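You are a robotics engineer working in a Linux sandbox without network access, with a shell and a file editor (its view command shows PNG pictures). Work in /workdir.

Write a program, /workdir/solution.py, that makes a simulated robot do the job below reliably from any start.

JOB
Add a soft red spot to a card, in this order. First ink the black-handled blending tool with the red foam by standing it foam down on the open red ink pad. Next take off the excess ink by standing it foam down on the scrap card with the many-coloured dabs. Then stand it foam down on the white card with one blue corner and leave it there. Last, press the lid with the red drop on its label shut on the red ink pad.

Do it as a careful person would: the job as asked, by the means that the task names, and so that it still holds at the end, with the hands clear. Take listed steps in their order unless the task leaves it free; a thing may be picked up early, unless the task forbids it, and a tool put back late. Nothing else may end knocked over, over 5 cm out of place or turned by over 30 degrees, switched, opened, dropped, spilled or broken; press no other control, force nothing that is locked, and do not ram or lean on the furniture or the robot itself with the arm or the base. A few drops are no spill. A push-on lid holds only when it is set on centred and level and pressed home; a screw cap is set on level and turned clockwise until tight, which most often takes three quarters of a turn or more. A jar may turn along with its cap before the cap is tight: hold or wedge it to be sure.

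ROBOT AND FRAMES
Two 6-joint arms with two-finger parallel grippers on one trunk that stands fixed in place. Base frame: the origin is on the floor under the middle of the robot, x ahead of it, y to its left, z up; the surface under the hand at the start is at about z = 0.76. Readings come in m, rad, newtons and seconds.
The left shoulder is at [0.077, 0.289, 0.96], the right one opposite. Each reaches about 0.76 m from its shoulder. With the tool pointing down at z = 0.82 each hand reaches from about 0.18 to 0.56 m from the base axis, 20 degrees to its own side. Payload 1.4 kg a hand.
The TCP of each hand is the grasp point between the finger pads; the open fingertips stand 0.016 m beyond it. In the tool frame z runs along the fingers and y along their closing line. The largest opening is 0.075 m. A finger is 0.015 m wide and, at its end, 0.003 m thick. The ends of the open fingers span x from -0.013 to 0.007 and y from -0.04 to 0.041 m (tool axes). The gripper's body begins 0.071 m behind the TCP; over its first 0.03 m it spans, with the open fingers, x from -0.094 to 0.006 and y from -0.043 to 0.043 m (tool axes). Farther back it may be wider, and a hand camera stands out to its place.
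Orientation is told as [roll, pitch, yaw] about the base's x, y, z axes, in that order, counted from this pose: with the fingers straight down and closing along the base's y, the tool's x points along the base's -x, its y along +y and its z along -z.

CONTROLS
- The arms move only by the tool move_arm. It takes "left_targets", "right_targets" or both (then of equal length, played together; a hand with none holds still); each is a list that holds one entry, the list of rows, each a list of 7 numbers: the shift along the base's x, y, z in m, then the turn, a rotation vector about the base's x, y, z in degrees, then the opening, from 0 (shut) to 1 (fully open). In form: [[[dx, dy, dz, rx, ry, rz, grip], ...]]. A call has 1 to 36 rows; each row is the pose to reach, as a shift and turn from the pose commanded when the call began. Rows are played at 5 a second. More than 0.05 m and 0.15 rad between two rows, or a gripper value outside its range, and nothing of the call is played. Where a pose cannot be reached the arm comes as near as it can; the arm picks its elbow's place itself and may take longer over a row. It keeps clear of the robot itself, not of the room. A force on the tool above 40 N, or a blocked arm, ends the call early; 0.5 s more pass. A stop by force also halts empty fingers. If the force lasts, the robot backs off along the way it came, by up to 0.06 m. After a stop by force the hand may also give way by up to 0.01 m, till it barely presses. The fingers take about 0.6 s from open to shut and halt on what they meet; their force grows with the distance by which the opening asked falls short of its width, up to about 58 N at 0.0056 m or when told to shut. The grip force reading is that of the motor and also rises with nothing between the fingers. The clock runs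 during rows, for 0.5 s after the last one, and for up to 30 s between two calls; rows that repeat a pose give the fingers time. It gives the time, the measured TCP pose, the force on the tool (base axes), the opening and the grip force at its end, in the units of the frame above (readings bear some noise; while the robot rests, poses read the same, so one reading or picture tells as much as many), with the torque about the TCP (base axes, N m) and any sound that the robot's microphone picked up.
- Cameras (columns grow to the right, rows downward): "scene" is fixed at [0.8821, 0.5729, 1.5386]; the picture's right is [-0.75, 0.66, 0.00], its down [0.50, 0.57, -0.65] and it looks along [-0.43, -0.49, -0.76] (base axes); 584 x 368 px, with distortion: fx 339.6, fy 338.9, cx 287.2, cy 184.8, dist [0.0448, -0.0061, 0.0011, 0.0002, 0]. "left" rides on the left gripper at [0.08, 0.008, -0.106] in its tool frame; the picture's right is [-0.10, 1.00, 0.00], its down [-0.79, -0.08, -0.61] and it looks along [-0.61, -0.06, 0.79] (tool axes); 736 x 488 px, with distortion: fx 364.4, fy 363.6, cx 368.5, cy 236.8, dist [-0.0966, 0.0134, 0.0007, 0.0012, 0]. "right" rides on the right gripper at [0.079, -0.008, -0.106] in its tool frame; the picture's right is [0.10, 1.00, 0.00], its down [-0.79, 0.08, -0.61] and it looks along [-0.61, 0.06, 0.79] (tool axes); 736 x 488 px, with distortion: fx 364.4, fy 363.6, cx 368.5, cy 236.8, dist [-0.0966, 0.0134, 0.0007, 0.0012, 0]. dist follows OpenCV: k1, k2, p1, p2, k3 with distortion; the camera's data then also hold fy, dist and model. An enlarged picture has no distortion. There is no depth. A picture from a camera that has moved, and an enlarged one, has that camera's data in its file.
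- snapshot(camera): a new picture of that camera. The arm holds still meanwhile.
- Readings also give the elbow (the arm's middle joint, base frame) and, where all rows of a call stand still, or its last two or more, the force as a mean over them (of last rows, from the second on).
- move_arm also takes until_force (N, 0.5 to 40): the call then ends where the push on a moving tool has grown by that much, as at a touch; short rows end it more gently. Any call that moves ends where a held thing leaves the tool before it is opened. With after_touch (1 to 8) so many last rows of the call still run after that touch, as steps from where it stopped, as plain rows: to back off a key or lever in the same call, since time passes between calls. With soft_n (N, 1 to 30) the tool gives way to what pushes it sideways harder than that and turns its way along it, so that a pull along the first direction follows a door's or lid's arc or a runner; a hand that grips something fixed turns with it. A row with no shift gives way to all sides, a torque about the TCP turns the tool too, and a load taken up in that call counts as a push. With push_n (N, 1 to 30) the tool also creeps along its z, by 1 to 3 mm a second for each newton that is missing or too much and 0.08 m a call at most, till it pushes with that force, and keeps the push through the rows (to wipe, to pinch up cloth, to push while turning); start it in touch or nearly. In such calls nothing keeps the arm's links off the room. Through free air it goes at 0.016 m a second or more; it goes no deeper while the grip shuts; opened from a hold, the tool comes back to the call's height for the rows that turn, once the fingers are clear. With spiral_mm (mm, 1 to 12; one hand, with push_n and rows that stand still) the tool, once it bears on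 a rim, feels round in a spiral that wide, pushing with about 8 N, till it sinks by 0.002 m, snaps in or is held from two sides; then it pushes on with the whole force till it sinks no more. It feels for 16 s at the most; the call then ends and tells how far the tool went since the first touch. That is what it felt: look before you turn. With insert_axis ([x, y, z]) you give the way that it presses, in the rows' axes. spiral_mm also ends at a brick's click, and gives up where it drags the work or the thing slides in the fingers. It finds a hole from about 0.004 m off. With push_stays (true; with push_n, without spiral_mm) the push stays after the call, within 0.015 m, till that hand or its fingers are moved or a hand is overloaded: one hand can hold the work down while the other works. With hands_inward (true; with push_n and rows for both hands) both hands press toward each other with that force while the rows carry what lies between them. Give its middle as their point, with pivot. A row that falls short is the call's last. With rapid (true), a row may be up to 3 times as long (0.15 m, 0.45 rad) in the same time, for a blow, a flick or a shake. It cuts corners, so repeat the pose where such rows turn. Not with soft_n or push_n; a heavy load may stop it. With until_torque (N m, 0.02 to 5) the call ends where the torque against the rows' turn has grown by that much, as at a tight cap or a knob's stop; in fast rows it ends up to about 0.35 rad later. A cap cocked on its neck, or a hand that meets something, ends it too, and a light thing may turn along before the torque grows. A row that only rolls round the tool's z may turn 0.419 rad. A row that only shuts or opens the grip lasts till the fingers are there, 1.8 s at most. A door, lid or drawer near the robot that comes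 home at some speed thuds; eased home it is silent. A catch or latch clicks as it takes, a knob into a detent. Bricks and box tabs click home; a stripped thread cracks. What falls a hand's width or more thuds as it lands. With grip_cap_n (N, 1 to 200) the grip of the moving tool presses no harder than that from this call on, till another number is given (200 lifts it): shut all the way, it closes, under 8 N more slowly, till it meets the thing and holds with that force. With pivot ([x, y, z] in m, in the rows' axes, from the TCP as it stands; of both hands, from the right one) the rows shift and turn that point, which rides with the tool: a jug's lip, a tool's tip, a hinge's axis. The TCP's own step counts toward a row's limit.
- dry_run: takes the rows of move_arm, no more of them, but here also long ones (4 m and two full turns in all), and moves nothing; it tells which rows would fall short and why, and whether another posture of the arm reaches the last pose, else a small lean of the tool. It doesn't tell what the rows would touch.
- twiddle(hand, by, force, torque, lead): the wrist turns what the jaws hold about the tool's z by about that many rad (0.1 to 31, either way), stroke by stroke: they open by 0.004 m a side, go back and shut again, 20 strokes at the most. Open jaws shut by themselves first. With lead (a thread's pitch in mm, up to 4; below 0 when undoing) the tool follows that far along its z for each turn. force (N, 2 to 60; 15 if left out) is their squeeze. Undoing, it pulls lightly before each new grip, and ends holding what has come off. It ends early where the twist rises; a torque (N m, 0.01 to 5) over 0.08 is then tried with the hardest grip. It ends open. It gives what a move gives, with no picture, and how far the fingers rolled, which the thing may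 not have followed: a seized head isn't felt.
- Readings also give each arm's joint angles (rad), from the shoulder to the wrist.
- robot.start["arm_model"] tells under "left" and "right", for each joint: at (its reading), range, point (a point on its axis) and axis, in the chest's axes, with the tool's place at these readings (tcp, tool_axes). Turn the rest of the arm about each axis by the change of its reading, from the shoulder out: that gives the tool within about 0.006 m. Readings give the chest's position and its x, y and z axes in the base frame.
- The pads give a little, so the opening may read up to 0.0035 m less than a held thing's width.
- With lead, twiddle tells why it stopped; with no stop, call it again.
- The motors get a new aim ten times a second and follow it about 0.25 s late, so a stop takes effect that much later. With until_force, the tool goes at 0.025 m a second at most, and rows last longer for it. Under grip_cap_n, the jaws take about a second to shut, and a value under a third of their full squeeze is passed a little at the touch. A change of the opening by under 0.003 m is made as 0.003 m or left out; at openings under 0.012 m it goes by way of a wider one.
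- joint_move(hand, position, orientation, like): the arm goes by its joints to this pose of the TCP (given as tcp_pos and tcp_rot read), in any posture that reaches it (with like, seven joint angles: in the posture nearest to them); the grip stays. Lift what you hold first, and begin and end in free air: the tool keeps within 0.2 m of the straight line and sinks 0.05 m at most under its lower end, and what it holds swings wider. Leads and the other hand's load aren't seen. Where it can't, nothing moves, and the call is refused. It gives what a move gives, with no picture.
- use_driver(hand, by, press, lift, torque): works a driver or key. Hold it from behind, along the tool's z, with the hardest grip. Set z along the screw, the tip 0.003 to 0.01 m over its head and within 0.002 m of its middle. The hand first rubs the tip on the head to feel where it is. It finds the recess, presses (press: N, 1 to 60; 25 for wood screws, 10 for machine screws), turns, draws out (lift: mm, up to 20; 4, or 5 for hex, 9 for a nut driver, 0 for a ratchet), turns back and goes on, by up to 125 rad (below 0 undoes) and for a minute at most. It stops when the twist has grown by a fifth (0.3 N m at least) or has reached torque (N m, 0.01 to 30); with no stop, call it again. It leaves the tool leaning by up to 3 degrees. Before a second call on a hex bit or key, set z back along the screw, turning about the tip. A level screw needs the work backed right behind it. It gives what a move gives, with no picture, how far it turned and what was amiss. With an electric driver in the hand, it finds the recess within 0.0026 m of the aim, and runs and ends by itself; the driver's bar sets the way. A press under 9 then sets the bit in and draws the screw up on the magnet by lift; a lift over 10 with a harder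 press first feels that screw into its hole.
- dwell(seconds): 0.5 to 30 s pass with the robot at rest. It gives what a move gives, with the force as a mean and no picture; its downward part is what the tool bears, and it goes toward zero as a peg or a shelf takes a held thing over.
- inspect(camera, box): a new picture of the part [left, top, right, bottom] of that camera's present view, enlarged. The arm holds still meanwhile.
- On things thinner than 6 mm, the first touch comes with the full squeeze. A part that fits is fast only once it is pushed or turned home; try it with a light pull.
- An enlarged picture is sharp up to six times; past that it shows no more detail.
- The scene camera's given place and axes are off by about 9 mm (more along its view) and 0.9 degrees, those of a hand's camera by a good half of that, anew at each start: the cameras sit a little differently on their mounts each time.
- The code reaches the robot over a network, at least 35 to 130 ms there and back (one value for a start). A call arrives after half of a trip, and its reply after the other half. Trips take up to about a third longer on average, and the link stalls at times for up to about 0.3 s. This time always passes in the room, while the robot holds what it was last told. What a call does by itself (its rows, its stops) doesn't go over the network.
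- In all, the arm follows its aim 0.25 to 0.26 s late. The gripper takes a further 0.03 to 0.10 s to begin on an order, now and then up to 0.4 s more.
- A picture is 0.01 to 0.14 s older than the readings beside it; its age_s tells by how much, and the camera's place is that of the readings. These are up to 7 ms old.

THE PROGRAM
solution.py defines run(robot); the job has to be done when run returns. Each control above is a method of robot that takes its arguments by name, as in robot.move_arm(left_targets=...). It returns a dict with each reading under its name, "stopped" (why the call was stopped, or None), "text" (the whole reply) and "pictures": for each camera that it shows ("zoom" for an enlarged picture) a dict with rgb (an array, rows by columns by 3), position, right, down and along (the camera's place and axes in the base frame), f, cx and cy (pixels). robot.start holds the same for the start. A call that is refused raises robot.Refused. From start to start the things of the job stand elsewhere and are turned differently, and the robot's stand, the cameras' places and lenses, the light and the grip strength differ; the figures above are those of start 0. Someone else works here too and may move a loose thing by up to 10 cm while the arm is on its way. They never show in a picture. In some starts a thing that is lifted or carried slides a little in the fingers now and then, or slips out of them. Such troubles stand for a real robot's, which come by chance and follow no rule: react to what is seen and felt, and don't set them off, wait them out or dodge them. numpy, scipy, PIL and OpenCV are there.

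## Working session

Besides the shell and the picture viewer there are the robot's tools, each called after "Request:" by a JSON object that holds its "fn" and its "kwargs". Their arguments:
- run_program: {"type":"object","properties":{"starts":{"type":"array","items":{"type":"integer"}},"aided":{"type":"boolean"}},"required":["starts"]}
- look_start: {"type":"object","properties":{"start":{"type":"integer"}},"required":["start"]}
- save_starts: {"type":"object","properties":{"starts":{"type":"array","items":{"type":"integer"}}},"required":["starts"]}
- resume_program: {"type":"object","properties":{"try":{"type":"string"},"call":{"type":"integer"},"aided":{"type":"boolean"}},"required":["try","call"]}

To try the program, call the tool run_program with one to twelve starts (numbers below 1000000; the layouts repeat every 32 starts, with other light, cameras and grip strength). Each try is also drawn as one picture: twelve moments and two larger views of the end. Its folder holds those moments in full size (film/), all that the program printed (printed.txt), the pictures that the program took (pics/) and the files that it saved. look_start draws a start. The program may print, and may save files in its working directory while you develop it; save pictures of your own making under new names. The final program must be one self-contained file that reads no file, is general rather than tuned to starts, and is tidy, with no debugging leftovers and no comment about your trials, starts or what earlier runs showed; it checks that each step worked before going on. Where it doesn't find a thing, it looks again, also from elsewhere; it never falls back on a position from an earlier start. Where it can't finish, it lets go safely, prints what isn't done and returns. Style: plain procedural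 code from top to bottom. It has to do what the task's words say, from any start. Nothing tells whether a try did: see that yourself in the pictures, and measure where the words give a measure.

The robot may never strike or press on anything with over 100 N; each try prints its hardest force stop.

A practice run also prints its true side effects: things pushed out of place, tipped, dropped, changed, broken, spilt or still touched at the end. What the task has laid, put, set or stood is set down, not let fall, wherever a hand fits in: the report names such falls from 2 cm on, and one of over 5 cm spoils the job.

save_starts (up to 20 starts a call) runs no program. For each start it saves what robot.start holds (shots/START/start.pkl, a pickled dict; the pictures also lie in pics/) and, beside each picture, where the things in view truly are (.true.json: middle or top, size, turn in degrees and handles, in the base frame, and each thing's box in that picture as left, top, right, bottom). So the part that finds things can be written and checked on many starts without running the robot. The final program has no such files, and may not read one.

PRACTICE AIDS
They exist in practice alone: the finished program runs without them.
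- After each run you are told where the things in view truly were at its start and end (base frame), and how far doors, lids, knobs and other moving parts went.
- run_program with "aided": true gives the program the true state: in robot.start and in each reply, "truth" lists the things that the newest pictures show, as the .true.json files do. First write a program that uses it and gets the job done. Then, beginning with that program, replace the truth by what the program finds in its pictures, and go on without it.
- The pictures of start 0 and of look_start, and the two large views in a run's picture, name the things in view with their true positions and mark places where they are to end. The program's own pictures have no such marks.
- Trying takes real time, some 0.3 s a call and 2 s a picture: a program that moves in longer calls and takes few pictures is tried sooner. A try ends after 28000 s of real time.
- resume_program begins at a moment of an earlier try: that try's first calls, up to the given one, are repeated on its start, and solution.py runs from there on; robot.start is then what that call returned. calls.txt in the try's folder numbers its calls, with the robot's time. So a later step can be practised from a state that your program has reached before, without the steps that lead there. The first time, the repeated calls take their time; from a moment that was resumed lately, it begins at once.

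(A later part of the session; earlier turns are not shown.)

```bash
cd /workdir; cat dev/main.py
```

```text
"""Ink the red blending tool, blot it, stand it on the white card and shut the red ink pad.

The right arm does the job by its hand camera. Things are found by their colours and then
measured by fitting their outlines. Since they lie level on the table, these measures also
show how far the true hand lies from its readings. Poses are 4 x 4 matrices; lengths are in m.
"""
from contextlib import suppress
from types import SimpleNamespace

import cv2
import numpy as np
from numpy.linalg import inv, norm
from scipy.ndimage import map_coordinates
from scipy.optimize import least_squares
from scipy.spatial.transform import Rotation

TOOL, PAD, LID = "red blending tool", "red ink pad", "red lid"
SCRAP, CARD = "scrap card", "white card"
FALLEN = "fallen tool"

TABLE_Z = 0.76
FELT_Z = 0.0155                     # the ink felt over the table
SEAT_Z = 0.0047                     # the pad's flange, on which the shut lid sits
TIP_Z = 0.019                       # where the fingertips touch, beyond the TCP
CLEAR_Z = TABLE_Z + 0.135           # the TCP when the empty hand crosses the table
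CARRY_Z = TABLE_Z + 0.038           # the underside of a carried thing
FULL_GAP = 0.075
OPEN_GAP = {TOOL: 0.052, LID: FULL_GAP, FALLEN: 0.029}
HELD_GAP = {TOOL: (0.026, 0.034), LID: (0.058, 0.071), FALLEN: (0.013, 0.019)}
GRIP_HEIGHT = {TOOL: 0.007, LID: 0.0025, FALLEN: 0.003}         # the fingertips over a thing's underside
LEANS = {TOOL: (20, 25, 15, 10, 5, 30, 0, 35, -5, 40, -10),
         LID: (0, 10, 20, -10, 30, -20), FALLEN: (0, 10, 20, -10, 30, -20)}
FINGERS_DOWN = np.diag([-1.0, 1.0, -1.0])
LEFT_PARK = np.array([0.28, 0.42, 0.97])
LOOKOUTS = [((0.27, -0.27, 0.99), 0, 0), ((0.33, -0.42, 0.98), -20, 10),     # tip, yaw, lean
            ((0.40, -0.26, 0.98), 5, 20), ((0.33, -0.12, 0.98), 30, 5),
            ((0.42, -0.06, 0.96), 25, 25), ((0.22, -0.20, 0.96), 10, -10),
            ((0.24, -0.48, 0.96), -25, -5), ((0.42, -0.44, 0.96), -15, 25)]


class Mishap(Exception):
    """A step didn't work."""


def check(condition, otherwise):
    if not condition:
        raise Mishap(otherwise)


# ---------------------------------------------------------------- poses and shapes

def frame(place=(0, 0, 0), turn=(0, 0, 0)):
    """The pose with this place and rotation vector."""
    pose = np.eye(4)
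    pose[:3, :3] = Rotation.from_rotvec(turn).as_matrix()
    pose[:3, 3] = place
    return pose


def apply(pose, points):
    return np.asarray(points) @ pose[:3, :3].T + pose[:3, 3]


def turn_of(pose):
    return Rotation.from_matrix(pose[:3, :3]).as_rotvec()


def yaw_of(pose):
    return np.arctan2(pose[1, 0], pose[0, 0])


def tilt_of(pose):
    return np.degrees(np.arccos(np.clip(pose[2, 2], -1, 1)))


def resting(pose, height):
    """The level pose at this height over the same spot."""
    return frame((*pose[:2, 3], height), (0, 0, yaw_of(pose)))


def shifted(pose, by):
    return frame(by) @ pose


def tcp_pose(place, angles):
    """The TCP's pose from a place and [roll, pitch, yaw] as the robot tells them."""
    pose = frame(place)
    pose[:3, :3] = Rotation.from_euler("xyz", angles).as_matrix() @ FINGERS_DOWN
    return pose


def hand_at(tip, yaw, lean):
    """The hand with its fingertips at tip, facing yaw, the fingers leaning forward (degrees)."""
    return tcp_pose(tip, np.radians([0, -lean, yaw])) @ frame((0, 0, -TIP_Z))


def rounded(half_x, half_y, radius, *heights, per_corner=6):
    """Points round a rectangle with rounded corners, at each of the heights."""
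    angles = np.linspace(0, np.pi / 2, per_corner) + np.pi / 2 * np.arange(4)[:, None]
    x = np.array([[1], [-1], [-1], [1]]) * (half_x - radius) + radius * np.cos(angles)
    y = np.array([[1], [1], [-1], [-1]]) * (half_y - radius) + radius * np.sin(angles)
    return np.vstack([np.c_[x.ravel(), y.ravel(), np.full(x.size, z)] for z in heights])


def ring(radius, *heights, count=32):
    angles = np.arange(count) * 2 * np.pi / count
    return np.vstack([np.c_[radius * np.cos(angles), radius * np.sin(angles), np.full(count, z)] for z in heights])


def border(half_x, half_y, z):
    """Twelve points along the sides of a rectangle."""
    marks = [(x, y) for x in (-1, -0.4, 0.4, 1) for y in (-1, -0.4, 0.4, 1) if 1 in (abs(x), abs(y))]
    return np.array([(x * half_x, y * half_y, z) for x, y in marks])


FELT = rounded(0.0375, 0.0244, 0.0015, 0.011, FELT_Z)
PAD_SHELL = np.vstack([rounded(0.048, 0.0345, 0.007, 0, SEAT_Z), FELT])
LABEL = rounded(0.04043, 0.02666, 0.0031, 0.014)
LID_SHELL = np.vstack([rounded(0.048, 0.0345, 0.0067, 0, 0.0041), rounded(0.045, 0.0308, 0.0053, 0.0138)])
SHEET = rounded(0.07, 0.054, 0.0002, 0.0005, per_corner=2)
WOOD = ring(0.01525, 0.009, 0.0253)
HANDLE_AXIS = np.array([(0, 0, z) for z in (0.064, 0.071, 0.056, 0.048, 0.04, 0.028)])
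BULB = np.vstack([ring(r / 1000, z / 1000) for r, z in [
    (5, 46), (6.5, 52), (7.4, 58), (8.3, 63), (8.65, 67), (8.65, 70), (7.9, 73), (6.2, 75.7),
    (3.6, 77.4), (0.5, 78.2)]])
FINGER = np.array([(5, 0, 16), (5, 2.5, 16), (-4, 0, 16), (-62, 0, -30), (-75, 0, -70),
                   (6, 23, -45), (6, 27, -66), (6, 0, -70)]) / 1000
PALM = np.array([(0.006, y, z) for y in (-0.07, 0.07) for z in (-0.063, -0.1)])
TIP_MARKS = np.array([(0.0048, -0.0388, 0.016), (0.0048, 0.0388, 0.016)])

# The tool as it lies when it has fallen over: its bulb on the origin, its handle pointing along x.
LYING = frame((0, 0, 0.009), (0, np.radians(98.7), 0)) @ frame((0, 0, -0.065))

# The convex parts of each thing: the picture layer that falls off at a part's outline, the
# part's points, and the span along one axis in which that outline is a clear edge.
X, Z = 0, 2
ALL = (Z, -1, 1)
OUTLINES = {
    TOOL: [("yellowness", WOOD, (Z, 0, 0.0092)), ("shade", ring(0.00845, 0.0253, 0.026), (Z, 0, 0.0254)),
           ("shade", BULB, (Z, 0.047, 1))],
    FALLEN: [("yellowness", apply(LYING, WOOD), (Z, 0.0135, 1)), ("shade", apply(LYING, BULB), (X, -0.0175, 1))],
    PAD: [("redness", FELT, (Z, FELT_Z - 0.0001, 1)), ("shade", PAD_SHELL, (Z, -1, SEAT_Z + 0.0001))],
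    LID: [("light", LABEL, ALL), ("shade", LID_SHELL, ALL)],
    SCRAP: [("peak", SHEET, ALL)],
    CARD: [("peak", SHEET, ALL)],
}
BODIES = {TOOL: [ring(0.016, 0, 0.0253), np.vstack([BULB, ring(0.005, 0.025)])],
          LID: [LID_SHELL]}

# The colours by which each thing is known, and where they lie on it. The faint ones may be lost
# in glare or shade, so they only decide between things that are otherwise alike.
FAINT = ("near red", "near blue")
TEAL_DAB = ring(0.005, 0, count=4) + (0.05, -0.037, 0)
SHEET_COLOURS = [("paper", np.vstack([[(-0.03, 0, 0)], border(0.05, 0.038, 0), border(0.065, 0.049, 0)])),
                 ("no paper", np.vstack([border(0.076, 0.06, 0), border(0.088, 0.072, 0)]))]
COLOURS = {
    TOOL: [("dark", HANDLE_AXIS), ("wood", ring(0.012, 0.0253, count=12)),
           ("no dark", ring(0.016, 0.066, count=12)), ("near red", ring(0.012, 0.002, count=6))],
    FALLEN: [("dark", apply(LYING, HANDLE_AXIS)), ("wood", apply(LYING, ring(0.009, 0.015, 0.022, count=6))),
             ("no dark", ring(0.019, 0.009, count=12)), ("by red", apply(LYING, ring(0.012, 0.002, count=6)))],
    PAD: [("red", np.vstack([[(0.026, 0, FELT_Z)], border(0.034, 0.021, FELT_Z)])),
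          ("dark", border(0.043, 0.03, 0.007))],
    LID: [("red", np.vstack([[(0, 0, 0)], ring(0.007, 0, count=6)]) + (0.024, 0, 0.014)),
          ("plain", border(0.036, 0.022, 0.014)), ("no red", border(0.013, 0.014, 0.014) - (0.015, 0, 0)),
          ("dark", border(0.044, 0.03, 0.012))],
    SCRAP: SHEET_COLOURS + [("teal", TEAL_DAB)],
    CARD: SHEET_COLOURS + [("no teal", TEAL_DAB), ("no teal", -TEAL_DAB),
                           ("near blue", np.array([(0.065, -0.049, 0)]))],
}


# ---------------------------------------------------------------- the arm

def joint_effects(s, angles, read):
    """How each error of the arm shifts and turns the hand: joints, arm's foot, camera mount."""
    model, chain, columns = s.arm_model, s.chest, []
    for point, axis, at, angle in zip(model["point"], model["axis"], model["at"], angles):
        if any(axis):
            direction = chain[:3, :3] @ axis
            columns.append(np.r_[np.cross(direction, read[:3, 3] - apply(chain, point)), direction])
            chain = chain @ frame(point, np.multiply(axis, angle - at)) @ frame(np.negative(point))
    mount = np.vstack([np.zeros((3, 3)), read[:3, :3]])
    return np.hstack([np.transpose(columns), np.eye(6)[:, :3], mount])


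def corrected(read, error):
    """A pose shifted by error[:3] and turned on the spot by error[3:]."""
    return frame(read[:3, 3] + error[:3], error[3:]) @ frame(-read[:3, 3]) @ read


def take_readings(s, reply):
    s.reply = reply
    s.read = tcp_pose(reply["right_tcp_pos"], reply["right_tcp_rot"])
    s.effects = joint_effects(s, reply["right_joint angles"], s.read)
    s.gap = reply["right_finger_gap"]
    s.snapped = s.snapped or "snap" in str(reply.get("heard"))


def hand(s):
    """Where the hand truly is, as far as known."""
    return corrected(s.read, s.effects @ s.errors)


def rows_to(s, goals, step, turn_step=0.12):
    """Rows through the true hand poses in goals. The wrist never turns round by the back."""
    def coordinates(pose):
        return np.r_[pose[:3, 3], Rotation.from_matrix(pose[:3, :3] @ FINGERS_DOWN).as_euler("xyz")]

    rows, begin = [], coordinates(s.read)
    for goal in goals:
        end = coordinates(corrected(goal, -s.effects @ s.errors))
        count = int(min(35, max(norm((end - begin)[:3]) / step, norm((end - begin)[3:]) / turn_step) + 1))
        for k in range(1, count + 1):
            now = begin + (end - begin) * k / count
            turn = turn_of(tcp_pose(now[:3], now[3:]) @ inv(s.read))
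            rows.append([*(now[:3] - s.read[:3, 3]).tolist(), *np.degrees(turn).tolist(), s.opening])
        begin = end
    return rows


def lose_hold(s):
    """Note that the load, if there was one, is no longer held but lies near the hand."""
    if s.held:
        s.seen[s.held] = SimpleNamespace(shot=SimpleNamespace(read=s.read, effects=s.effects),
                                         pose=inv(s.mount) @ s.grasp)
    s.held = None


def play(s, rows, **options):
    """Play rows on the right arm. False if they were stopped; a mishap if the load is lost."""
    take_readings(s, s.robot.move_arm(right_targets=[rows], **options))
    load = s.held
    if load and (s.gap < HELD_GAP[load][0] or "left the tool" in str(s.reply["stopped"])):
        lose_hold(s)
        raise Mishap(f"the {load} slipped out of the fingers")
    return not s.reply["stopped"]


def move(s, goal, step=0.03):
    rows = rows_to(s, [goal], step)
    return play(s, rows + rows[-1:])


def miss(pose, goal):
    """The distance and the angle (degrees) between two poses."""
    return norm(pose[:3, 3] - goal[:3, 3]), np.degrees(norm(turn_of(inv(pose) @ goal)))


def settle(s, goal, step=0.018):
    """Move to goal, and once or twice more for what the soft joints fall short by."""
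    for _ in range(3):
        distance, angle = miss(hand(s), goal)
        if (distance > 0.008 or angle > 3) and not move(s, goal, step):
            return False
    return True


def lower(s, goal, stride, line=(0, 0, 1)):
    """Go down a line to goal, in strides that each make up for the error sideways. False if blocked."""
    for _ in range(20):
        above = hand(s)[2, 3] - goal[2, 3]
        if above < 0.001 + stride / 10:
            return True
        on_line = shifted(goal, np.multiply(line, max(0, above - stride)))
        if not move(s, on_line, 0.01) or s.reply["right_ft_force"][2] > 10:
            break
    return False


def push(s, force):
    """Creep straight down, or back up, until the hand pushes with this force."""
    return play(s, [[0, 0, 0, 0, 0, 0, s.opening]] * 15, push_n=force, insert_axis=[0, 0, -1])


def rise(s):
    """Lift the empty hand clear of all that stands on the table."""
    for _ in range(3):
        if hand(s)[2, 3] < CLEAR_Z - 0.012:
            move(s, shifted(hand(s), (0, 0, CLEAR_Z - hand(s)[2, 3])), 0.02)


def travel(s, goal):
    """Take the empty hand to goal, or over it, above all that stands on the table."""
    rise(s)
    return move(s, shifted(goal, (0, 0, max(0, CLEAR_Z - goal[2, 3]))), 0.035)


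def set_grip(s, gap, **options):
    s.opening = gap / FULL_GAP
    return play(s, [[0, 0, 0, 0, 0, 0, s.opening]] * 3, **options)


def reachable(s, goals):
    rows = rows_to(s, goals, 1.0, 1.2)
    return "would fall short" not in s.robot.dry_run(right_targets=[rows])["text"]


def bearing(s, place):
    """The direction of a place from the right shoulder, in degrees."""
    x, y = (np.asarray(place) - apply(s.chest, s.arm_model["point"][0]))[:2]
    return np.degrees(np.arctan2(y, x))


# ---------------------------------------------------------------- seeing

def lens_pose(picture):
    axes = np.transpose([picture["right"], picture["down"], picture["along"]])
    return frame(picture["position"], Rotation.from_matrix(axes).as_rotvec())


def project(picture, points):
    """The pixels of points that are given in the camera's frame."""
    depth = np.maximum(points[..., 2], 0.005)
    x, y = points[..., 0] / depth, points[..., 1] / depth
    k1, k2, p1, p2, k3 = picture["dist"]
    r2 = x * x + y * y
    scale = 1 + r2 * (k1 + r2 * (k2 + r2 * k3))
    return np.stack([picture["cx"] + picture["f"] * (x * scale + 2 * p1 * x * y + p2 * (r2 + 2 * x * x)),
                     picture["cy"] + picture["fy"] * (y * scale + 2 * p2 * x * y + p1 * (r2 + 2 * y * y))], -1)


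def pixel_values(layer, pixels):
    """A yes-or-no layer at these pixels; no outside of the picture."""
    size = np.array(layer.shape[::-1])
    at = np.rint(np.clip(pixels, -1, size)).astype(int) + 1
    return np.pad(layer, 1)[at[..., 1], at[..., 0]]


def sample(layer, pixels):
    return map_coordinates(layer, [pixels[..., 1], pixels[..., 0]], order=1, mode="nearest")


def grown(layer, pixels):
    disc = cv2.getStructuringElement(cv2.MORPH_ELLIPSE, (2 * pixels + 1, 2 * pixels + 1))
    return cv2.dilate(layer.astype(np.uint8), disc) > 0


def covered(picture, solids):
    """The pixels that these convex solids (in the camera's frame) cover, with a margin."""
    layer = np.zeros(picture["rgb"].shape[:2], np.uint8)
    for solid in solids:
        pixels = np.clip(project(picture, solid), -2000, 2000).astype(np.int32)
        cv2.fillConvexPoly(layer, cv2.convexHull(pixels), 1)
    return grown(layer, 4)


def make_view(s, shot):
    """Add to a shot the part that the hand leaves free, and layers of brightness and colour."""
    fingers = [(FINGER + (0, shot.gap / 2, 0)) * (1, side, 1) for side in (-1, 1)]
    free = ~covered(shot.picture, [apply(inv(s.mount), solid) for solid in fingers + [PALM]])
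    rgb = cv2.GaussianBlur(shot.picture["rgb"].astype(np.float32), (0, 0), 0.8)
    r, g, b = rgb[..., 0], rgb[..., 1], rgb[..., 2]
< truncated lines 354-546 >
...  """The part of a view that neither the hand nor these things cover."""
    to_camera = inv(camera(s, view.shot))
    poses = {name: inv(s.mount) @ s.grasp if name == s.held else to_camera @ where(s, name) for name in names}
    return view.free & ~covered(view.picture, [apply(poses[name], solid) for name in names for solid in BODIES[name]])


def guesses(s, view, name, reach):
    """Poses at which to expect a thing: where it was last seen, then where its colours show."""
    around = None
    if name in s.seen:
        last = where(s, name) if name in s.handled else resting(where(s, name), TABLE_Z)
        around = last[:3, 3]
        yield last, False
    for height in (0, FELT_Z) if name in s.handled else (0,):
        for guess in search(s, view, name, frame((0, 0, TABLE_Z + height)), around, reach):
            yield guess, name in s.handled


def see(s, view, name, doubt=1, reach=0.16):
    """Look for a thing in a view, within reach of where it was last seen. True if it shows."""
    free = free_of(s, view, [other for other in BODIES if other != name and other in s.seen])
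    for guess, strayed in guesses(s, view, name, reach):
        sight = fit_outline(s, view, name, guess, free, 4 if strayed else doubt)
        if sight and (name in (TOOL, FALLEN) or has_colours(view, sight, free)):
            s.seen[name] = sight
            if name != TOOL and name not in s.handled and sight.shown > 0.75:
                s.sights.append(sight)
                calibrate_arm(s)
            return True
    return False


def see_held(s, view):
    """Measure how the held thing sits in the hand."""
    sight = fit_outline(s, view, s.held, camera(s, view.shot) @ inv(s.mount) @ s.grasp, view.free, 2)
    if sight is not None:
        s.seen[s.held], s.grasp = sight, s.mount @ sight.pose
    return sight is not None


def survey(s):
    """Look over the table from above, calibrate the camera and the arm, and find all five things."""
    names, shots, mounted = (SCRAP, CARD, PAD, LID, TOOL), [], False
    for tip, yaw, lean in LOOKOUTS:
        move(s, hand_at(tip, yaw, lean), 0.04)
        shots.append(take_shot(s))
        if len(shots) < 4:
            continue
        fresh = shots[-1:] if mounted else shots
        mounted = mounted or calibrate_mount(s, shots)
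        for shot in fresh if mounted else []:
            view = make_view(s, shot)
            for name in names:
                see(s, view, name, doubt=4)
        if len(s.seen) == len(names):
            return
    raise Mishap("not found: " + ", ".join(name for name in names if name not in s.seen))


def start_state(robot):
    start = robot.start
    s = SimpleNamespace(robot=robot, arm_model=start["arm_model"]["right"], chest=frame(start["chest position"]),
                        errors=np.zeros(12), opening=1.0, seen={}, sights=[], held=None, grasp=None,
                        origin=None, handled=set(), snapped=False)
    s.chest[:3, :3] = np.transpose(start["chest axes"])
    take_readings(s, start)
    s.mount = s.told_mount = inv(s.read) @ lens_pose(start["pictures"]["right"])
    return s


def park_left(robot):
    way = LEFT_PARK - robot.start["left_tcp_pos"]
    count = int(norm(way) / 0.04) + 1
    robot.move_arm(left_targets=[[[*(way * k / count).tolist(), 0, 0, 0, 1] for k in range(1, count + 1)]])


# ---------------------------------------------------------------- handling

def place_of(s, name):
    return where(s, name)[:3, 3]


def find(s, name):
    """Look for a thing from the lookouts: first near its last place, then anywhere."""
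    def off_centre(lookout):
        x, y, z = apply(inv(lookout @ s.mount), place_of(s, name))
        return np.hypot(x / 2, y + 0.3 * z)

    rise(s)
    set_grip(s, FULL_GAP)
    for count, lookout in enumerate(sorted((hand_at(*lookout) for lookout in LOOKOUTS), key=off_centre)):
        travel(s, lookout)
        if see(s, take_view(s), name, reach=0.16 if count < 2 else 1):
            return
    raise Mishap("not found: " + name)


def locate(s, name):
    """Find a thing anew: from where the hand is, or else from the lookouts."""
    if not see(s, take_view(s), name):
        find(s, name)


def seat_on(s, name, target):
    """The pose in which the tool or the lid rests on the target."""
    height = 0.0005 if target != PAD else FELT_Z if name == TOOL else SEAT_Z
    return resting(where(s, target), place_of(s, target)[2] + height)


def heading(s, name, pose):
    """The yaw of a hand on this thing: away from the shoulder, but along a thing that is long."""
    ahead = bearing(s, pose[:3, 3])
    return ahead if name == TOOL else ahead + (np.degrees(yaw_of(pose)) - ahead + 90) % 180 - 90


def grip_on(s, name, pose, lean):
    """The hand that grips the tool by its wooden disc, the lid by its rim, or the fallen tool by its bulb."""
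    level_grip = hand_at(pose[:3, 3] + (0, 0, GRIP_HEIGHT[name]), heading(s, name, pose), lean)
    return pose @ inv(resting(pose, pose[2, 3])) @ level_grip


def holding_at(s, pose, height):
    """The hand that holds its load level at this height over pose."""
    on_load = inv(s.grasp)
    yaw = np.radians(heading(s, s.held, pose)) - np.arctan2(-on_load[0, 1], on_load[1, 1])
    if s.held == LID:
        yaw = yaw_of(pose) + np.pi * np.round((yaw - yaw_of(pose)) / np.pi)
    if s.held == FALLEN:
        yaw = yaw_of(pose)
    return frame((*pose[:2, 3], height), (0, 0, yaw)) @ on_load


def choose_lean(s, name, seat):
    """A lean of the hand with which the arm reaches both the thing and its seat, with room to spare."""
    poses = (where(s, name), seat)
    for spare in (0.025, 0.012, 0.004):
        margins = [(spare / 2, 0, 0.04), (spare / 2, 0, 0), (-spare, 0, -spare / 2), (-spare, 0, 0.04)]
        for lean in LEANS[name]:
            if reachable(s, [shifted(grip_on(s, name, pose, lean), by) for pose in poses for by in margins]):
                return lean
    raise Mishap(f"the {name} or its place is out of reach")


def look_at_load(s):
    """Take a view, and make sure that it shows the load in the hand."""
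    view = take_view(s)
    check(see_held(s, view), f"the {s.held} isn't held properly")
    return view


def hover(s, name, lean):
    """Go over a thing and look, until it is seen where it was expected."""
    for _ in range(3):
        before = where(s, name)
        goal = shifted(grip_on(s, name, before, lean), (0, 0, 0.1))
        check(travel(s, goal) and settle(s, goal), "the hand is blocked")
        check(see(s, take_view(s), name), f"the {name} is gone")
        if miss(where(s, name), before)[0] < 0.015:
            return
    raise Mishap(f"the {name} doesn't stay in place")


def grip(s, name):
    """Shut the fingers on a thing."""
    s.handled.add(name)
    set_grip(s, 0, grip_cap_n=22)
    check(HELD_GAP[name][0] < s.gap < HELD_GAP[name][1], f"the fingers missed the {name}")
    s.held, s.origin, s.grasp = name, where(s, name), inv(hand(s)) @ where(s, name)


def pick(s, name, lean):
    """Go down to the tool or the lid, looking again on the way, and grip it."""
    set_grip(s, OPEN_GAP[name])
    hover(s, name, lean)
    for up, stride in ((0.03, 0.025), (0, 0.008)):
        before = where(s, name)
        check(lower(s, shifted(grip_on(s, name, before, lean), (0, 0, up)), stride), "the hand is blocked")
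        check(see(s, take_view(s), name) and miss(where(s, name), before)[0] < 0.008, f"the {name} has moved")
    grip(s, name)
    look_at_load(s)


def carry_to(s, goal):
    check(settle(s, goal), "the load is blocked")
    check(miss(hand(s), goal)[0] < 0.02, "the arm doesn't reach")


def carry_over(s, pose):
    carry_to(s, holding_at(s, pose, CARRY_Z))


def glance_at(s, target):
    """Carry the load to spots by the target until the target shows."""
    spots = [(0, 0), (0.08, 0)] if s.held == TOOL else []
    spots += [(0, 0.085), (0, -0.085), (0.09, 0.085), (0.09, -0.085), (-0.08, 0.085), (-0.08, -0.085)]
    over = holding_at(s, seat_on(s, s.held, target), CARRY_Z)
    sideways = over[:3, 1] * (1, 1, 0)
    goals = [shifted(over, back * np.cross(sideways, (0, 0, -1)) + side * sideways) for back, side in spots]
    if s.held == LID:
        goals[:2] = sorted(goals[:2], key=lambda goal: miss(goal, hand(s))[0])
        goals = [goal for goal in goals if norm((goal[:3, 3] - place_of(s, TOOL))[:2]) > 0.11]
    for goal in goals:
        check(move(s, goal, 0.018), "the load is blocked")
        if see(s, look_at_load(s), target):
            return
    raise Mishap(f"the {target} is gone")


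def set_down(s, seat):
    """Lower the load straight onto a seat, until it bears on it lightly."""
    lower(s, holding_at(s, seat, seat[2, 3] + 0.004), 0.01)
    push(s, 2)


def hook_lid(s, seat):
    """Bring the lid in aslant, one corner first: that corner catches the pad's and lines the two up."""
    level = holding_at(s, seat, seat[2, 3]) @ s.grasp
    x, y = -np.sign(apply(inv(level), place_of(s, TOOL))[:2])
    outward = level[:3, :3] @ (x, y, 0)
    tilted = level @ frame(turn=(-0.13 * y, 0.095 * x, 0))
    hooked, line = shifted(tilted, (0, 0, 0.006) - 0.003 * outward) @ inv(s.grasp), outward + (0, 0, 1)
    carry_to(s, shifted(hooked, 0.03 * line))
    lower(s, hooked, 0.005, line)
    move(s, shifted(level, (0, 0, -0.003) - 0.005 * outward) @ inv(s.grasp), 0.003)
    push(s, 2)


def let_go(s):
    """Open the fingers, if they are shut on something, and lift the hand clear."""
    lose_hold(s)
    if s.opening == 0:
        set_grip(s, FULL_GAP if s.gap > HELD_GAP[TOOL][1] else OPEN_GAP[TOOL])
    rise(s)


def put_back(s):
    """Set the load, if there is one, down where it was taken from, and let go."""
    with suppress(Mishap):
        if s.held:
            carry_over(s, hand(s) @ s.grasp)
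            carry_over(s, s.origin)
            set_down(s, s.origin)
    let_go(s)


def transfer(s, name, target):
    """Take the tool or the lid to the target, set it on and let go. False if that went amiss."""
    try:
        pick(s, name, choose_lean(s, name, seat_on(s, name, target)))
        carry_over(s, s.origin)
        glance_at(s, target)
        seat = seat_on(s, name, target)
        if name == LID:
            hook_lid(s, seat)
        else:
            carry_over(s, seat)
            look_at_load(s)
            set_down(s, seat)
        see_held(s, take_view(s))
        check(miss(hand(s) @ s.grasp, seat)[0] < 0.02, f"the {name} doesn't get down onto the {target}")
    except Mishap as mishap:
        print(f"Trying again: {mishap}.")
        put_back(s)
        return False
    let_go(s)
    return True


def free_spot(s):
    """The place within easy reach that lies farthest from the other things."""
    shoulder = apply(s.chest, s.arm_model["point"][0])
    spots = [np.array([shoulder[0] + 0.34 * np.cos(angle), shoulder[1] + 0.34 * np.sin(angle), TABLE_Z])
             for angle in np.radians(np.arange(-40, 41, 5))]
    return max(spots, key=lambda spot: min(norm(spot - place_of(s, name)) for name in (PAD, LID, SCRAP, CARD)))


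def pick_fallen(s, lean):
    """Grip the fallen tool. It is measured from above, since the fingers would hide it later."""
    set_grip(s, FULL_GAP)
    hover(s, FALLEN, lean)
    set_grip(s, OPEN_GAP[FALLEN])
    goal = grip_on(s, FALLEN, where(s, FALLEN), lean)
    check(lower(s, shifted(goal, (0, 0, 0.03)), 0.025) and lower(s, goal, 0.008), "the hand is blocked")
    grip(s, FALLEN)


def stand_up(s):
    """Lay the fallen tool crosswise on a free spot, grip it anew leaning back, and pitch it upright."""
    spot = free_spot(s)
    crosswise = frame(spot, (0, 0, np.radians(bearing(s, spot) - 75)))
    find(s, FALLEN)
    pick_fallen(s, choose_lean(s, FALLEN, crosswise))
    carry_over(s, s.origin)
    carry_over(s, crosswise)
    set_down(s, crosswise)
    let_go(s)
    locate(s, FALLEN)
    check(miss(where(s, FALLEN), crosswise)[1] < 14, "the fallen tool has rolled")
    pick_fallen(s, -30)
    upright = frame(spot + (0, 0, 0.071), (0, 0, np.radians(bearing(s, spot) - 45))) @ frame(turn=(0, -np.pi / 2, 0))
    carry_to(s, shifted(hand(s), (0, 0, 0.09)))
    carry_to(s, shifted(upright, (0, 0, 0.03)) @ inv(s.grasp))
    lower(s, upright @ inv(s.grasp), 0.01)
    push(s, 2)
    let_go(s)


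def locate_tool(s):
    """Find the tool anew. If it isn't found standing, look for it lying and stand it up."""
    for _ in range(4):
        with suppress(Mishap):
            return locate(s, TOOL)
        s.seen[FALLEN] = s.seen.pop(TOOL)
        s.handled.add(FALLEN)
        try:
            stand_up(s)
        except Mishap as mishap:
            print(f"Trying again: {mishap}.")
            put_back(s)
        s.seen[TOOL] = s.seen.pop(FALLEN)
    locate(s, TOOL)


def press_lid(s):
    """Press the middle of the lid with the fingertips, harder and harder until it snaps."""
    lid = where(s, LID)
    touch = hand_at(lid[:3, 3] + (0, 0, 0.014), heading(s, LID, lid), choose_lean(s, LID, lid))
    set_grip(s, 0.02)
    if lower(s, shifted(touch, (0, 0, 0.03)), 0.03) and lower(s, shifted(touch, (0, 0, 0.004)), 0.01):
        for force in (15, 24, 32):
            if not push(s, force) or s.snapped:
                break
    push(s, 1)
    rise(s)
    set_grip(s, FULL_GAP)


# ---------------------------------------------------------------- the job

def tool_stands_on(s, target):
    foot = inv(seat_on(s, TOOL, target)) @ where(s, TOOL)
    room = (0.018, 0.008, 0.01) if target == PAD else (0.025, 0.025, 0.012)
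    return tilt_of(foot) < 8 and all(np.abs(foot[:3, 3]) < room)


def lid_is_seated(s):
    lid = inv(seat_on(s, LID, PAD)) @ where(s, LID)
    return tilt_of(lid) < 2.4 and all(np.abs(lid[:3, 3]) < (0.03, 0.03, 0.004))


def stand_tool_on(s, target):
    for _ in range(6):
        placed = transfer(s, TOOL, target)
        locate_tool(s)
        locate(s, target)
        if placed and tool_stands_on(s, target):
            return
    raise Mishap("the tool doesn't stand on the " + target)


def shut_pad(s):
    find(s, PAD)
    for _ in range(6):
        transfer(s, LID, PAD)
        locate(s, LID)
        if lid_is_seated(s):
            press_lid(s)
            locate(s, LID)
        if s.snapped:
            return
    raise Mishap("the lid doesn't snap shut")


def run(robot):
    s = start_state(robot)
    to_do = ["ink the tool", "blot it on the scrap card", "stand it on the white card", "shut the ink pad"]
    try:
        park_left(robot)
        survey(s)
        for target in (PAD, SCRAP, CARD):
            stand_tool_on(s, target)
            to_do.pop(0)
        shut_pad(s)
        to_do = ["leave the tool standing on the white card"]
        find(s, TOOL)
        locate(s, CARD)
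        if not tool_stands_on(s, CARD):
            stand_tool_on(s, CARD)
        print("Done: the tool is inked and blotted and stands on the white card; the pad is shut.")
    except (Mishap, robot.Refused) as why:
        put_back(s)
        print(f"Not done: {'; '.join(to_do)} ({why}).")
```

```bash
cd /workdir; sed -n 345,552p dev/main.py
```

```text
def make_view(s, shot):
    """Add to a shot the part that the hand leaves free, and layers of brightness and colour."""
    fingers = [(FINGER + (0, shot.gap / 2, 0)) * (1, side, 1) for side in (-1, 1)]
    free = ~covered(shot.picture, [apply(inv(s.mount), solid) for solid in fingers + [PALM]])
    rgb = cv2.GaussianBlur(shot.picture["rgb"].astype(np.float32), (0, 0), 0.8)
    r, g, b = rgb[..., 0], rgb[..., 1], rgb[..., 2]
    top = rgb.max(2)
    table_r, table_g, _ = np.median(rgb[free & (r > 1.08 * g) & (r < 1.7 * g) & (g > b)], axis=0)
    red, dark = (r > 1.8 * g) & (r > 0.6 * table_r), top < 0.6 * table_r
    paper, teal = top > min(1.6 * table_r, 225), (r < 0.75 * g) & (g > table_r) & (b < 1.25 * g)
    near_red = grown((r > 1.6 * g) & ~dark, 8)
    layers = {"light": r, "shade": -r, "redness": r - g, "yellowness": r + g - 2 * b, "peak": top,
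              "red": red, "no red": ~red, "dark": dark, "no dark": ~dark, "plain": ~dark & ~red,
              "paper": paper, "no paper": ~paper, "teal": teal, "no teal": ~teal,
              "wood": (g > 1.15 * table_g) & (b < 0.86 * g), "near red": near_red, "by red": near_red,
              "near blue": grown(paper & (b > 1.06 * r), 8)}
    return SimpleNamespace(shot=shot, picture=shot.picture, free=free, layers=layers)


def take_shot(s):
    picture = s.robot.snapshot(camera="right")["pictures"]["right"]
    s.read = lens_pose(picture) @ inv(s.told_mount)
    return SimpleNamespace(picture=picture, read=s.read, effects=s.effects, gap=s.gap)


def take_view(s):
    return make_view(s, take_shot(s))


def camera(s, shot):
    return corrected(shot.read, shot.effects @ s.errors) @ s.mount


def calibrate_mount(s, shots):
    """Find where the camera sits on the hand from the two open fingertips in its pictures."""
    picture = shots[0].picture
    reds = np.array([shot.picture["rgb"][..., 0] for shot in shots], np.float32)
    table = np.median(reds[:, :picture["rgb"].shape[0] // 2])
    still = cv2.GaussianBlur(np.minimum(reds.max(0), table), (0, 0), 0.7)      # dark only on the hand
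    tips = []
    for column, row in project(picture, apply(inv(s.told_mount), TIP_MARKS)).astype(int):
        window = still[row - 60:row + 90, column - 70:column + 70]
        threshold = 0.4 * np.percentile(window[-30:], 20) + 0.6 * table
        _, labels = cv2.connectedComponents((window < threshold).astype(np.uint8))
        rows, columns = np.nonzero(labels == np.bincount(labels[-1])[1:].argmax() + 1)
        tips.append((column - 70 + columns[rows <= rows.min() + 2].mean(), row - 60.5 + rows.min()))
    fit = least_squares(lambda by: (project(picture, apply(inv(shifted(s.told_mount, by)), TIP_MARKS))
                                    - tips).ravel(), np.zeros(3), x_scale=0.001)
    if np.abs(fit.fun).max() > 5 or norm(fit.x) > 0.03:
        return False
    s.mount = shifted(s.told_mount, fit.x)
    return True


def calibrate_arm(s):
    """Fit the arm's errors so that flat things lie level on the table and stay where they are."""
    reads = np.array([sight.shot.read for sight in s.sights])
    effects = np.array([sight.shot.effects for sight in s.sights])
    in_hand = np.array([s.mount @ sight.pose for sight in s.sights])
    unturned = reads[:, :3, :3] @ in_hand[:, :3]
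    ranges = np.array([[norm(sight.pose[:3, 3])] for sight in s.sights])
    names = [sight.name for sight in s.sights]
    earlier = [max((j for j in range(i) if names[j] == name), default=i) for i, name in enumerate(names)]
    usual = np.r_[np.full(6, 0.05), np.full(3, 0.02), np.full(3, 0.01)]

    def residuals(errors):
        error = effects @ errors
        turned = Rotation.from_rotvec(error[:, 3:]).as_matrix() @ unturned
        places = turned[:, :, 3] + reads[:, :3, 3] + error[:, :3]
        misfit = np.hstack([turned[:, :2, 2] / (0.005 + 0.1 * ranges ** 2),
                            (places[:, 2:] - TABLE_Z) / (0.01 * ranges),
                            (places - places[earlier])[:, :2] / (0.01 * (ranges + ranges[earlier]))])
        return np.r_[np.arcsinh(misfit).ravel(), errors / usual, error[:, :3].mean(0) / 0.008]

    s.errors = least_squares(residuals, s.errors, x_scale=usual).x


def search(s, view, name, rest, around, reach):
    """The few poses, shifts and yaws of rest, at which the thing's colours match best near a place."""
    to_camera = inv(camera(s, view.shot))
    groups = [(view.layers[colour] & view.free, apply(rest, points), 0 if colour in FAINT else 0.5)
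              for colour, points in COLOURS[name]]
    anchor = groups[0][1][0] * (1, 1, 0)
    grid = np.mgrid[0.1:0.8:0.0035, -0.8:0.16:0.0035, 0:1].reshape(3, -1).T
    if around is not None:
        grid = grid[norm((grid - around)[:, :2], axis=1) < reach]
    spots = apply(to_camera, grid + groups[0][1][0] - anchor)
    grid = grid[pixel_values(groups[0][0], project(view.picture, spots)) & (norm(spots, axis=1) < 0.55)]
    found = []
    for yaw in np.radians(np.arange(0, 1 if name == TOOL else 360, 10)):
        turn = frame(turn=(0, 0, yaw)) @ frame(-anchor)
        places, scores = grid, np.zeros(len(grid))
        for layer, points, least in groups:
            pixels = project(view.picture, apply(to_camera, places[:, None] + apply(turn, points)))
            share = pixel_values(layer, pixels).mean(1)
            places, scores = places[share >= least], (scores + (share if least else share / 4))[share >= least]
        found += [(score, place, turn) for score, place in zip(scores, places)]
    poses = []
    for _, place, turn in sorted(found, key=lambda entry: -entry[0]):
        pose = frame(place) @ turn @ rest
        if len(poses) < 3 and all(norm(pose[:3, 3] - better[:3, 3]) > 0.03 for better in poses):
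            poses.append(pose)
    return poses


def outline(picture, pose, points, span):
    """Points along a convex part's outline, with their pixels and outward normals."""
    pixels = project(picture, apply(pose, points))
    flat = apply(pose, points)
    hull = cv2.convexHull((flat[:, :2] / np.maximum(flat[:, 2:], 0.005)).astype(np.float32), returnPoints=False)[:, 0]
    hull = np.r_[hull, hull[0]]
    lengths = np.r_[0, np.cumsum(np.minimum(norm(np.diff(pixels[hull], axis=0), axis=1), 2000))]
    along = np.arange(0, lengths[-1] - 0.2, 3.0)
    here, ahead = [np.transpose([np.interp(along + d, lengths, c) for c in points[hull].T]) for d in (0, 0.2)]
    pixels = project(picture, apply(pose, here))
    normals = (project(picture, apply(pose, ahead)) - pixels)[:, ::-1] * (1, -1)
    axis, low, high = span
    keep = (low < here[:, axis]) & (here[:, axis] < high)
    return here[keep], pixels[keep], (normals / (norm(normals, axis=1)[:, None] + 1e-9))[keep]


def find_edges(layer, pixels, normals, reach):
    """Where along each normal, within reach pixels, the layer falls most steeply, and by how much."""
    steps = np.arange(-np.ceil(reach) - 1, np.ceil(reach) + 1.1, 0.5)
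    values = sample(layer, pixels[:, None] + normals[:, None] * steps[:, None])
    fall = values[:, :-2] - values[:, 2:]
    k = fall[:, 1:-1].argmax(1) + 1
    before, peak, after = (fall[np.arange(len(k)), k + d] for d in (-1, 0, 1))
    between = np.clip(0.5 * (before - after) / np.minimum(before - 2 * peak + after, -1e-6), -1, 1)
    return pixels + normals * (steps[k + 1] + 0.5 * between)[:, None], peak


def best_shift(view, name, pose, free):
    """The small level shift of a thing that puts most of its outline on edges."""
    shifts = np.mgrid[-0.008:0.0081:0.001, -0.008:0.0081:0.001, 0:1].reshape(3, -1).T
    scores = -norm(shifts, axis=1)
    for layer, points, span in OUTLINES[name]:
        points, pixels, normals = outline(view.picture, pose, points, span)
        shown = pixel_values(free, pixels)
        pixels = project(view.picture, apply(pose, points[shown] + shifts[:, None]))
        inside, outside = (sample(view.layers[layer], pixels + side * normals[shown]) for side in (-1.5, 1.5))
        scores = scores + np.clip(inside - outside, -10, 25).sum(1)
    return shifts[scores.argmax()]


def fit_outline(s, view, name, guess, free, doubt):
    """Refine a thing's guessed pose by its edges. Gives a sight, or None if they don't bear it out."""
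    picture, first = view.picture, inv(camera(s, view.shot)) @ guess
    first = first @ frame(best_shift(view, name, first, free))
    stiffness = np.diag(1 / np.square([0.02, 0.02, 0.003 * doubt, 0.017 * doubt, 0.017 * doubt, 0.2]))
    change = np.zeros(6)

    def posed(by):
        return first @ frame(by[:3], by[3:])

    for reach in (0.004, 0.003, 0.003, 0.002, 0.001, 0.0005):
        reach = max(2, reach * picture["f"] / norm(first[:3, 3]))
        parts, whole = [], 0
        for layer, points, span in OUTLINES[name]:
            points, pixels, normals = outline(picture, posed(change), points, span)
            shown = pixel_values(free, pixels)
            whole += len(shown)
            edges, steepness = find_edges(view.layers[layer], pixels[shown], normals[shown], reach)
            parts.append((points[shown], normals[shown], edges, steepness > 2.5))
        points, normals, edges, sharp = map(np.concatenate, zip(*parts))
        if sharp.sum() < 20:
            return None

        def offsets(by):
            return ((project(picture, apply(posed(by), points)) - edges) * normals).sum(1)

        for _ in range(3):
            off = offsets(change)
            slopes = np.array([offsets(change + d) - off for d in 1e-6 * np.eye(6)]) / 1e-6
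            weighted = slopes * sharp / (1 + (4 * off / reach) ** 2) * 400 / reach / len(off)
            change -= np.linalg.solve(weighted @ slopes.T + stiffness, weighted @ off + stiffness @ change)
    match = np.mean(sharp & (np.abs(offsets(change)) < 1))
    if match < 0.75 or len(points) < 0.3 * whole:
        return None
    return SimpleNamespace(name=name, shot=view.shot, pose=posed(change), shown=len(points) / whole, match=match)


def has_colours(view, sight, free):
    """Whether a sighted thing has its colours, as far as they show."""
    for colour, points in COLOURS[sight.name]:
        pixels = project(view.picture, apply(sight.pose, points))
        shown = pixel_values(view.layers[colour], pixels)[pixel_values(free, pixels)]
        if colour not in FAINT and len(shown) > 3 and shown.mean() < 0.25:
            return False
    return True


def where(s, name):
    """A thing's pose in the base frame when it was last seen."""
    return camera(s, s.seen[name].shot) @ s.seen[name].pose


def free_of(s, view, names):
    """The part of a view that neither the hand nor these things cover."""
    to_camera = inv(camera(s, view.shot))
    poses = {name: inv(s.mount) @ s.grasp if name == s.held else to_camera @ where(s, name) for name in names}
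    return view.free & ~covered(view.picture, [apply(poses[name], solid) for name in names for solid in BODIES[name]])


def guesses(s, view, name, reach):
    """Poses at which to expect a thing: where it was last seen, then where its colours show."""
```

```bash
cd /workdir; export OMP_NUM_THREADS=1; cat dev/rl.py; cat dev/fal3.py; ls runs | tail -8; python3 dev/rl.py 025_start6 109
```

```text
import sys,glob,pickle; sys.path.insert(0,'/workdir/dev')
import main as M; from main import *
from PIL import Image
np.set_printoptions(precision=1,suppress=True,linewidth=200)
def load(run):
    "gives start, log, {call: picture}"
    d=glob.glob(f'/workdir/runs/{run}')[0]; st,L=pickle.load(open(d+'/log.pkl','rb'))
    fs=[f for f in sorted(glob.glob(d+'/pics/*_right.png'),key=lambda f:int(f.split('/')[-1].split('_')[0])) if '/000_' not in f]
    P={}
    for (n,k,kw,r),f in zip([l for l in L if l[1]=='snapshot'],fs):
        P[n]=dict(r['pictures']['right'],file=f)
    return st,L,P
def pic(P,n):
    p=dict(P[n]); p['rgb']=np.array(Image.open(p['file']).convert('RGB')); return p
def view_of(P,n,f):
    shot=SimpleNamespace(picture=pic(P,n),gap=f['gap'])
    return make_view(SimpleNamespace(mount=f['mount']),shot)
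def sheet(ims,cols=3):
    ims=ims+[np.zeros_like(ims[0])]*(-len(ims)%cols)
    cv2.imwrite('/tmp/m.png',np.vstack([np.hstack(ims[i:i+cols]) for i in range(0,len(ims),cols)])[...,::-1])
def draw(L,P,n,size=(640,424),gamma=0.7,box=None,fits=True):
    p=pic(P,n); im=(255*(p['rgb']/255.)**gamma).astype(np.uint8)
    x0,y0,x1,y1=box or (0,0,736,488); z=size[0]/(x1-x0)
    im=cv2.warpAffine(im,np.array([[z,0,-z*x0],[0,z,-z*y0]]),size,flags=cv2.INTER_CUBIC)
    for m,k,name,f in L:
        if m==n and k=='fit' and fits:
            v=view_of(P,n,f); pose=f['pose'] if f['pose'] is not None else f['guess']
            for layer,pts,rt in OUTLINES[name]:
                _,u,_=outline(p,pose,pts,rt)
                for a,ok in zip(u,pixel_values(v.free,u)):
                    if np.abs(a).max()<3000: cv2.circle(im,tuple(np.round((a-(x0,y0))*z).astype(int).tolist()),1,((0,255,0) if f['pose'] is not None else (255,0,255)) if ok else (90,90,255),-1)
    cv2.putText(im,str(n),(4,16),0,0.5,(255,255,0)); return im
if __name__=='__main__':
    st,L,P=load(sys.argv[1]); a=sys.argv[2:]
    box=None; fits=True
    if a[0]=='raw': fits=False; a=a[1:]
    if ',' in a[0]: box=tuple(map(int,a[0].split(','))); a=a[1:]
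    sheet([draw(L,P,int(n),box=box,fits=fits) for n in a],3 if len(a)>4 else 2)
import sys,time; sys.path.insert(0,'/workdir/dev')
from rl import *
W,B=apply(LYING,WOOD),apply(LYING,BULB)
V={'cur':OUTLINES[FALLEN],
   'z8+x':[("yellowness",W,(2,0.008,1)),("shade",B,(0,-0.0175,1))],
   'z12+x':[("yellowness",W,(2,0.012,1)),("shade",B,(0,-0.0175,1))],
   'z14+x':[("yellowness",W,(2,0.014,1)),("shade",B,(0,-0.0175,1))],}
R={k:[] for k in V}; tags=[]
for run in ('023_start1','023_start2','023_start3','023_start4','024_start1','024_start3'):
    st,L,P=load(run); done=set(); tr=None; fo=None
    for n,k,nm,f in L:
        if k!='fit':
            for t in f.get('truth') or []:
                if t['name']=='blending tool for red ink': tr=t
            continue
        if nm!=FALLEN or n in done or f['held'] or f['doubt']!=1: continue
        done.add(n); G=f['camera']@f['guess']
        if tilt_of(G)>8 or norm(apply(G@LYING,(0,0,.042))-tr['centre'])>0.014: continue
        v=view_of(P,n,f); v.layers['unyellow']=-v.layers['yellowness']; M.camera=lambda s,shot:f['camera']
        if pixel_values(v.free,project(v.picture,f['guess'][:3,3])) or True:
            tags.append((norm(f['guess'][:3,3]),np.sign(f['guess'][1,0])))
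            for key in V:
                M.OUTLINES[FALLEN]=V[key]; r=M.fit_outline(None,v,FALLEN,G,v.free,1)
                R[key].append((r.match,tilt_of(f['camera']@r.pose)) if r else (0,np.nan))
tags=np.array(tags); np.set_printoptions(precision=2)
for lo,hi in ((0,.155),(.155,.19),(.19,.26),(.26,1)):
  for sg in (1,-1):
    m=(tags[:,0]>lo)&(tags[:,0]<=hi)&(tags[:,1]==sg)
    if m.sum(): print(lo,sg,'n%2d'%m.sum(),' | '.join('%s %d %.2f t%.1f'%(k,(np.array(R[k])[m,0]==0).sum(),np.percentile(np.array(R[k])[m,0],10),np.nanmedian(np.array(R[k])[m,1])) for k in V))
023_start3
023_start4
024_start1
024_start3
025_start2
025_start3
025_start4
025_start6
```

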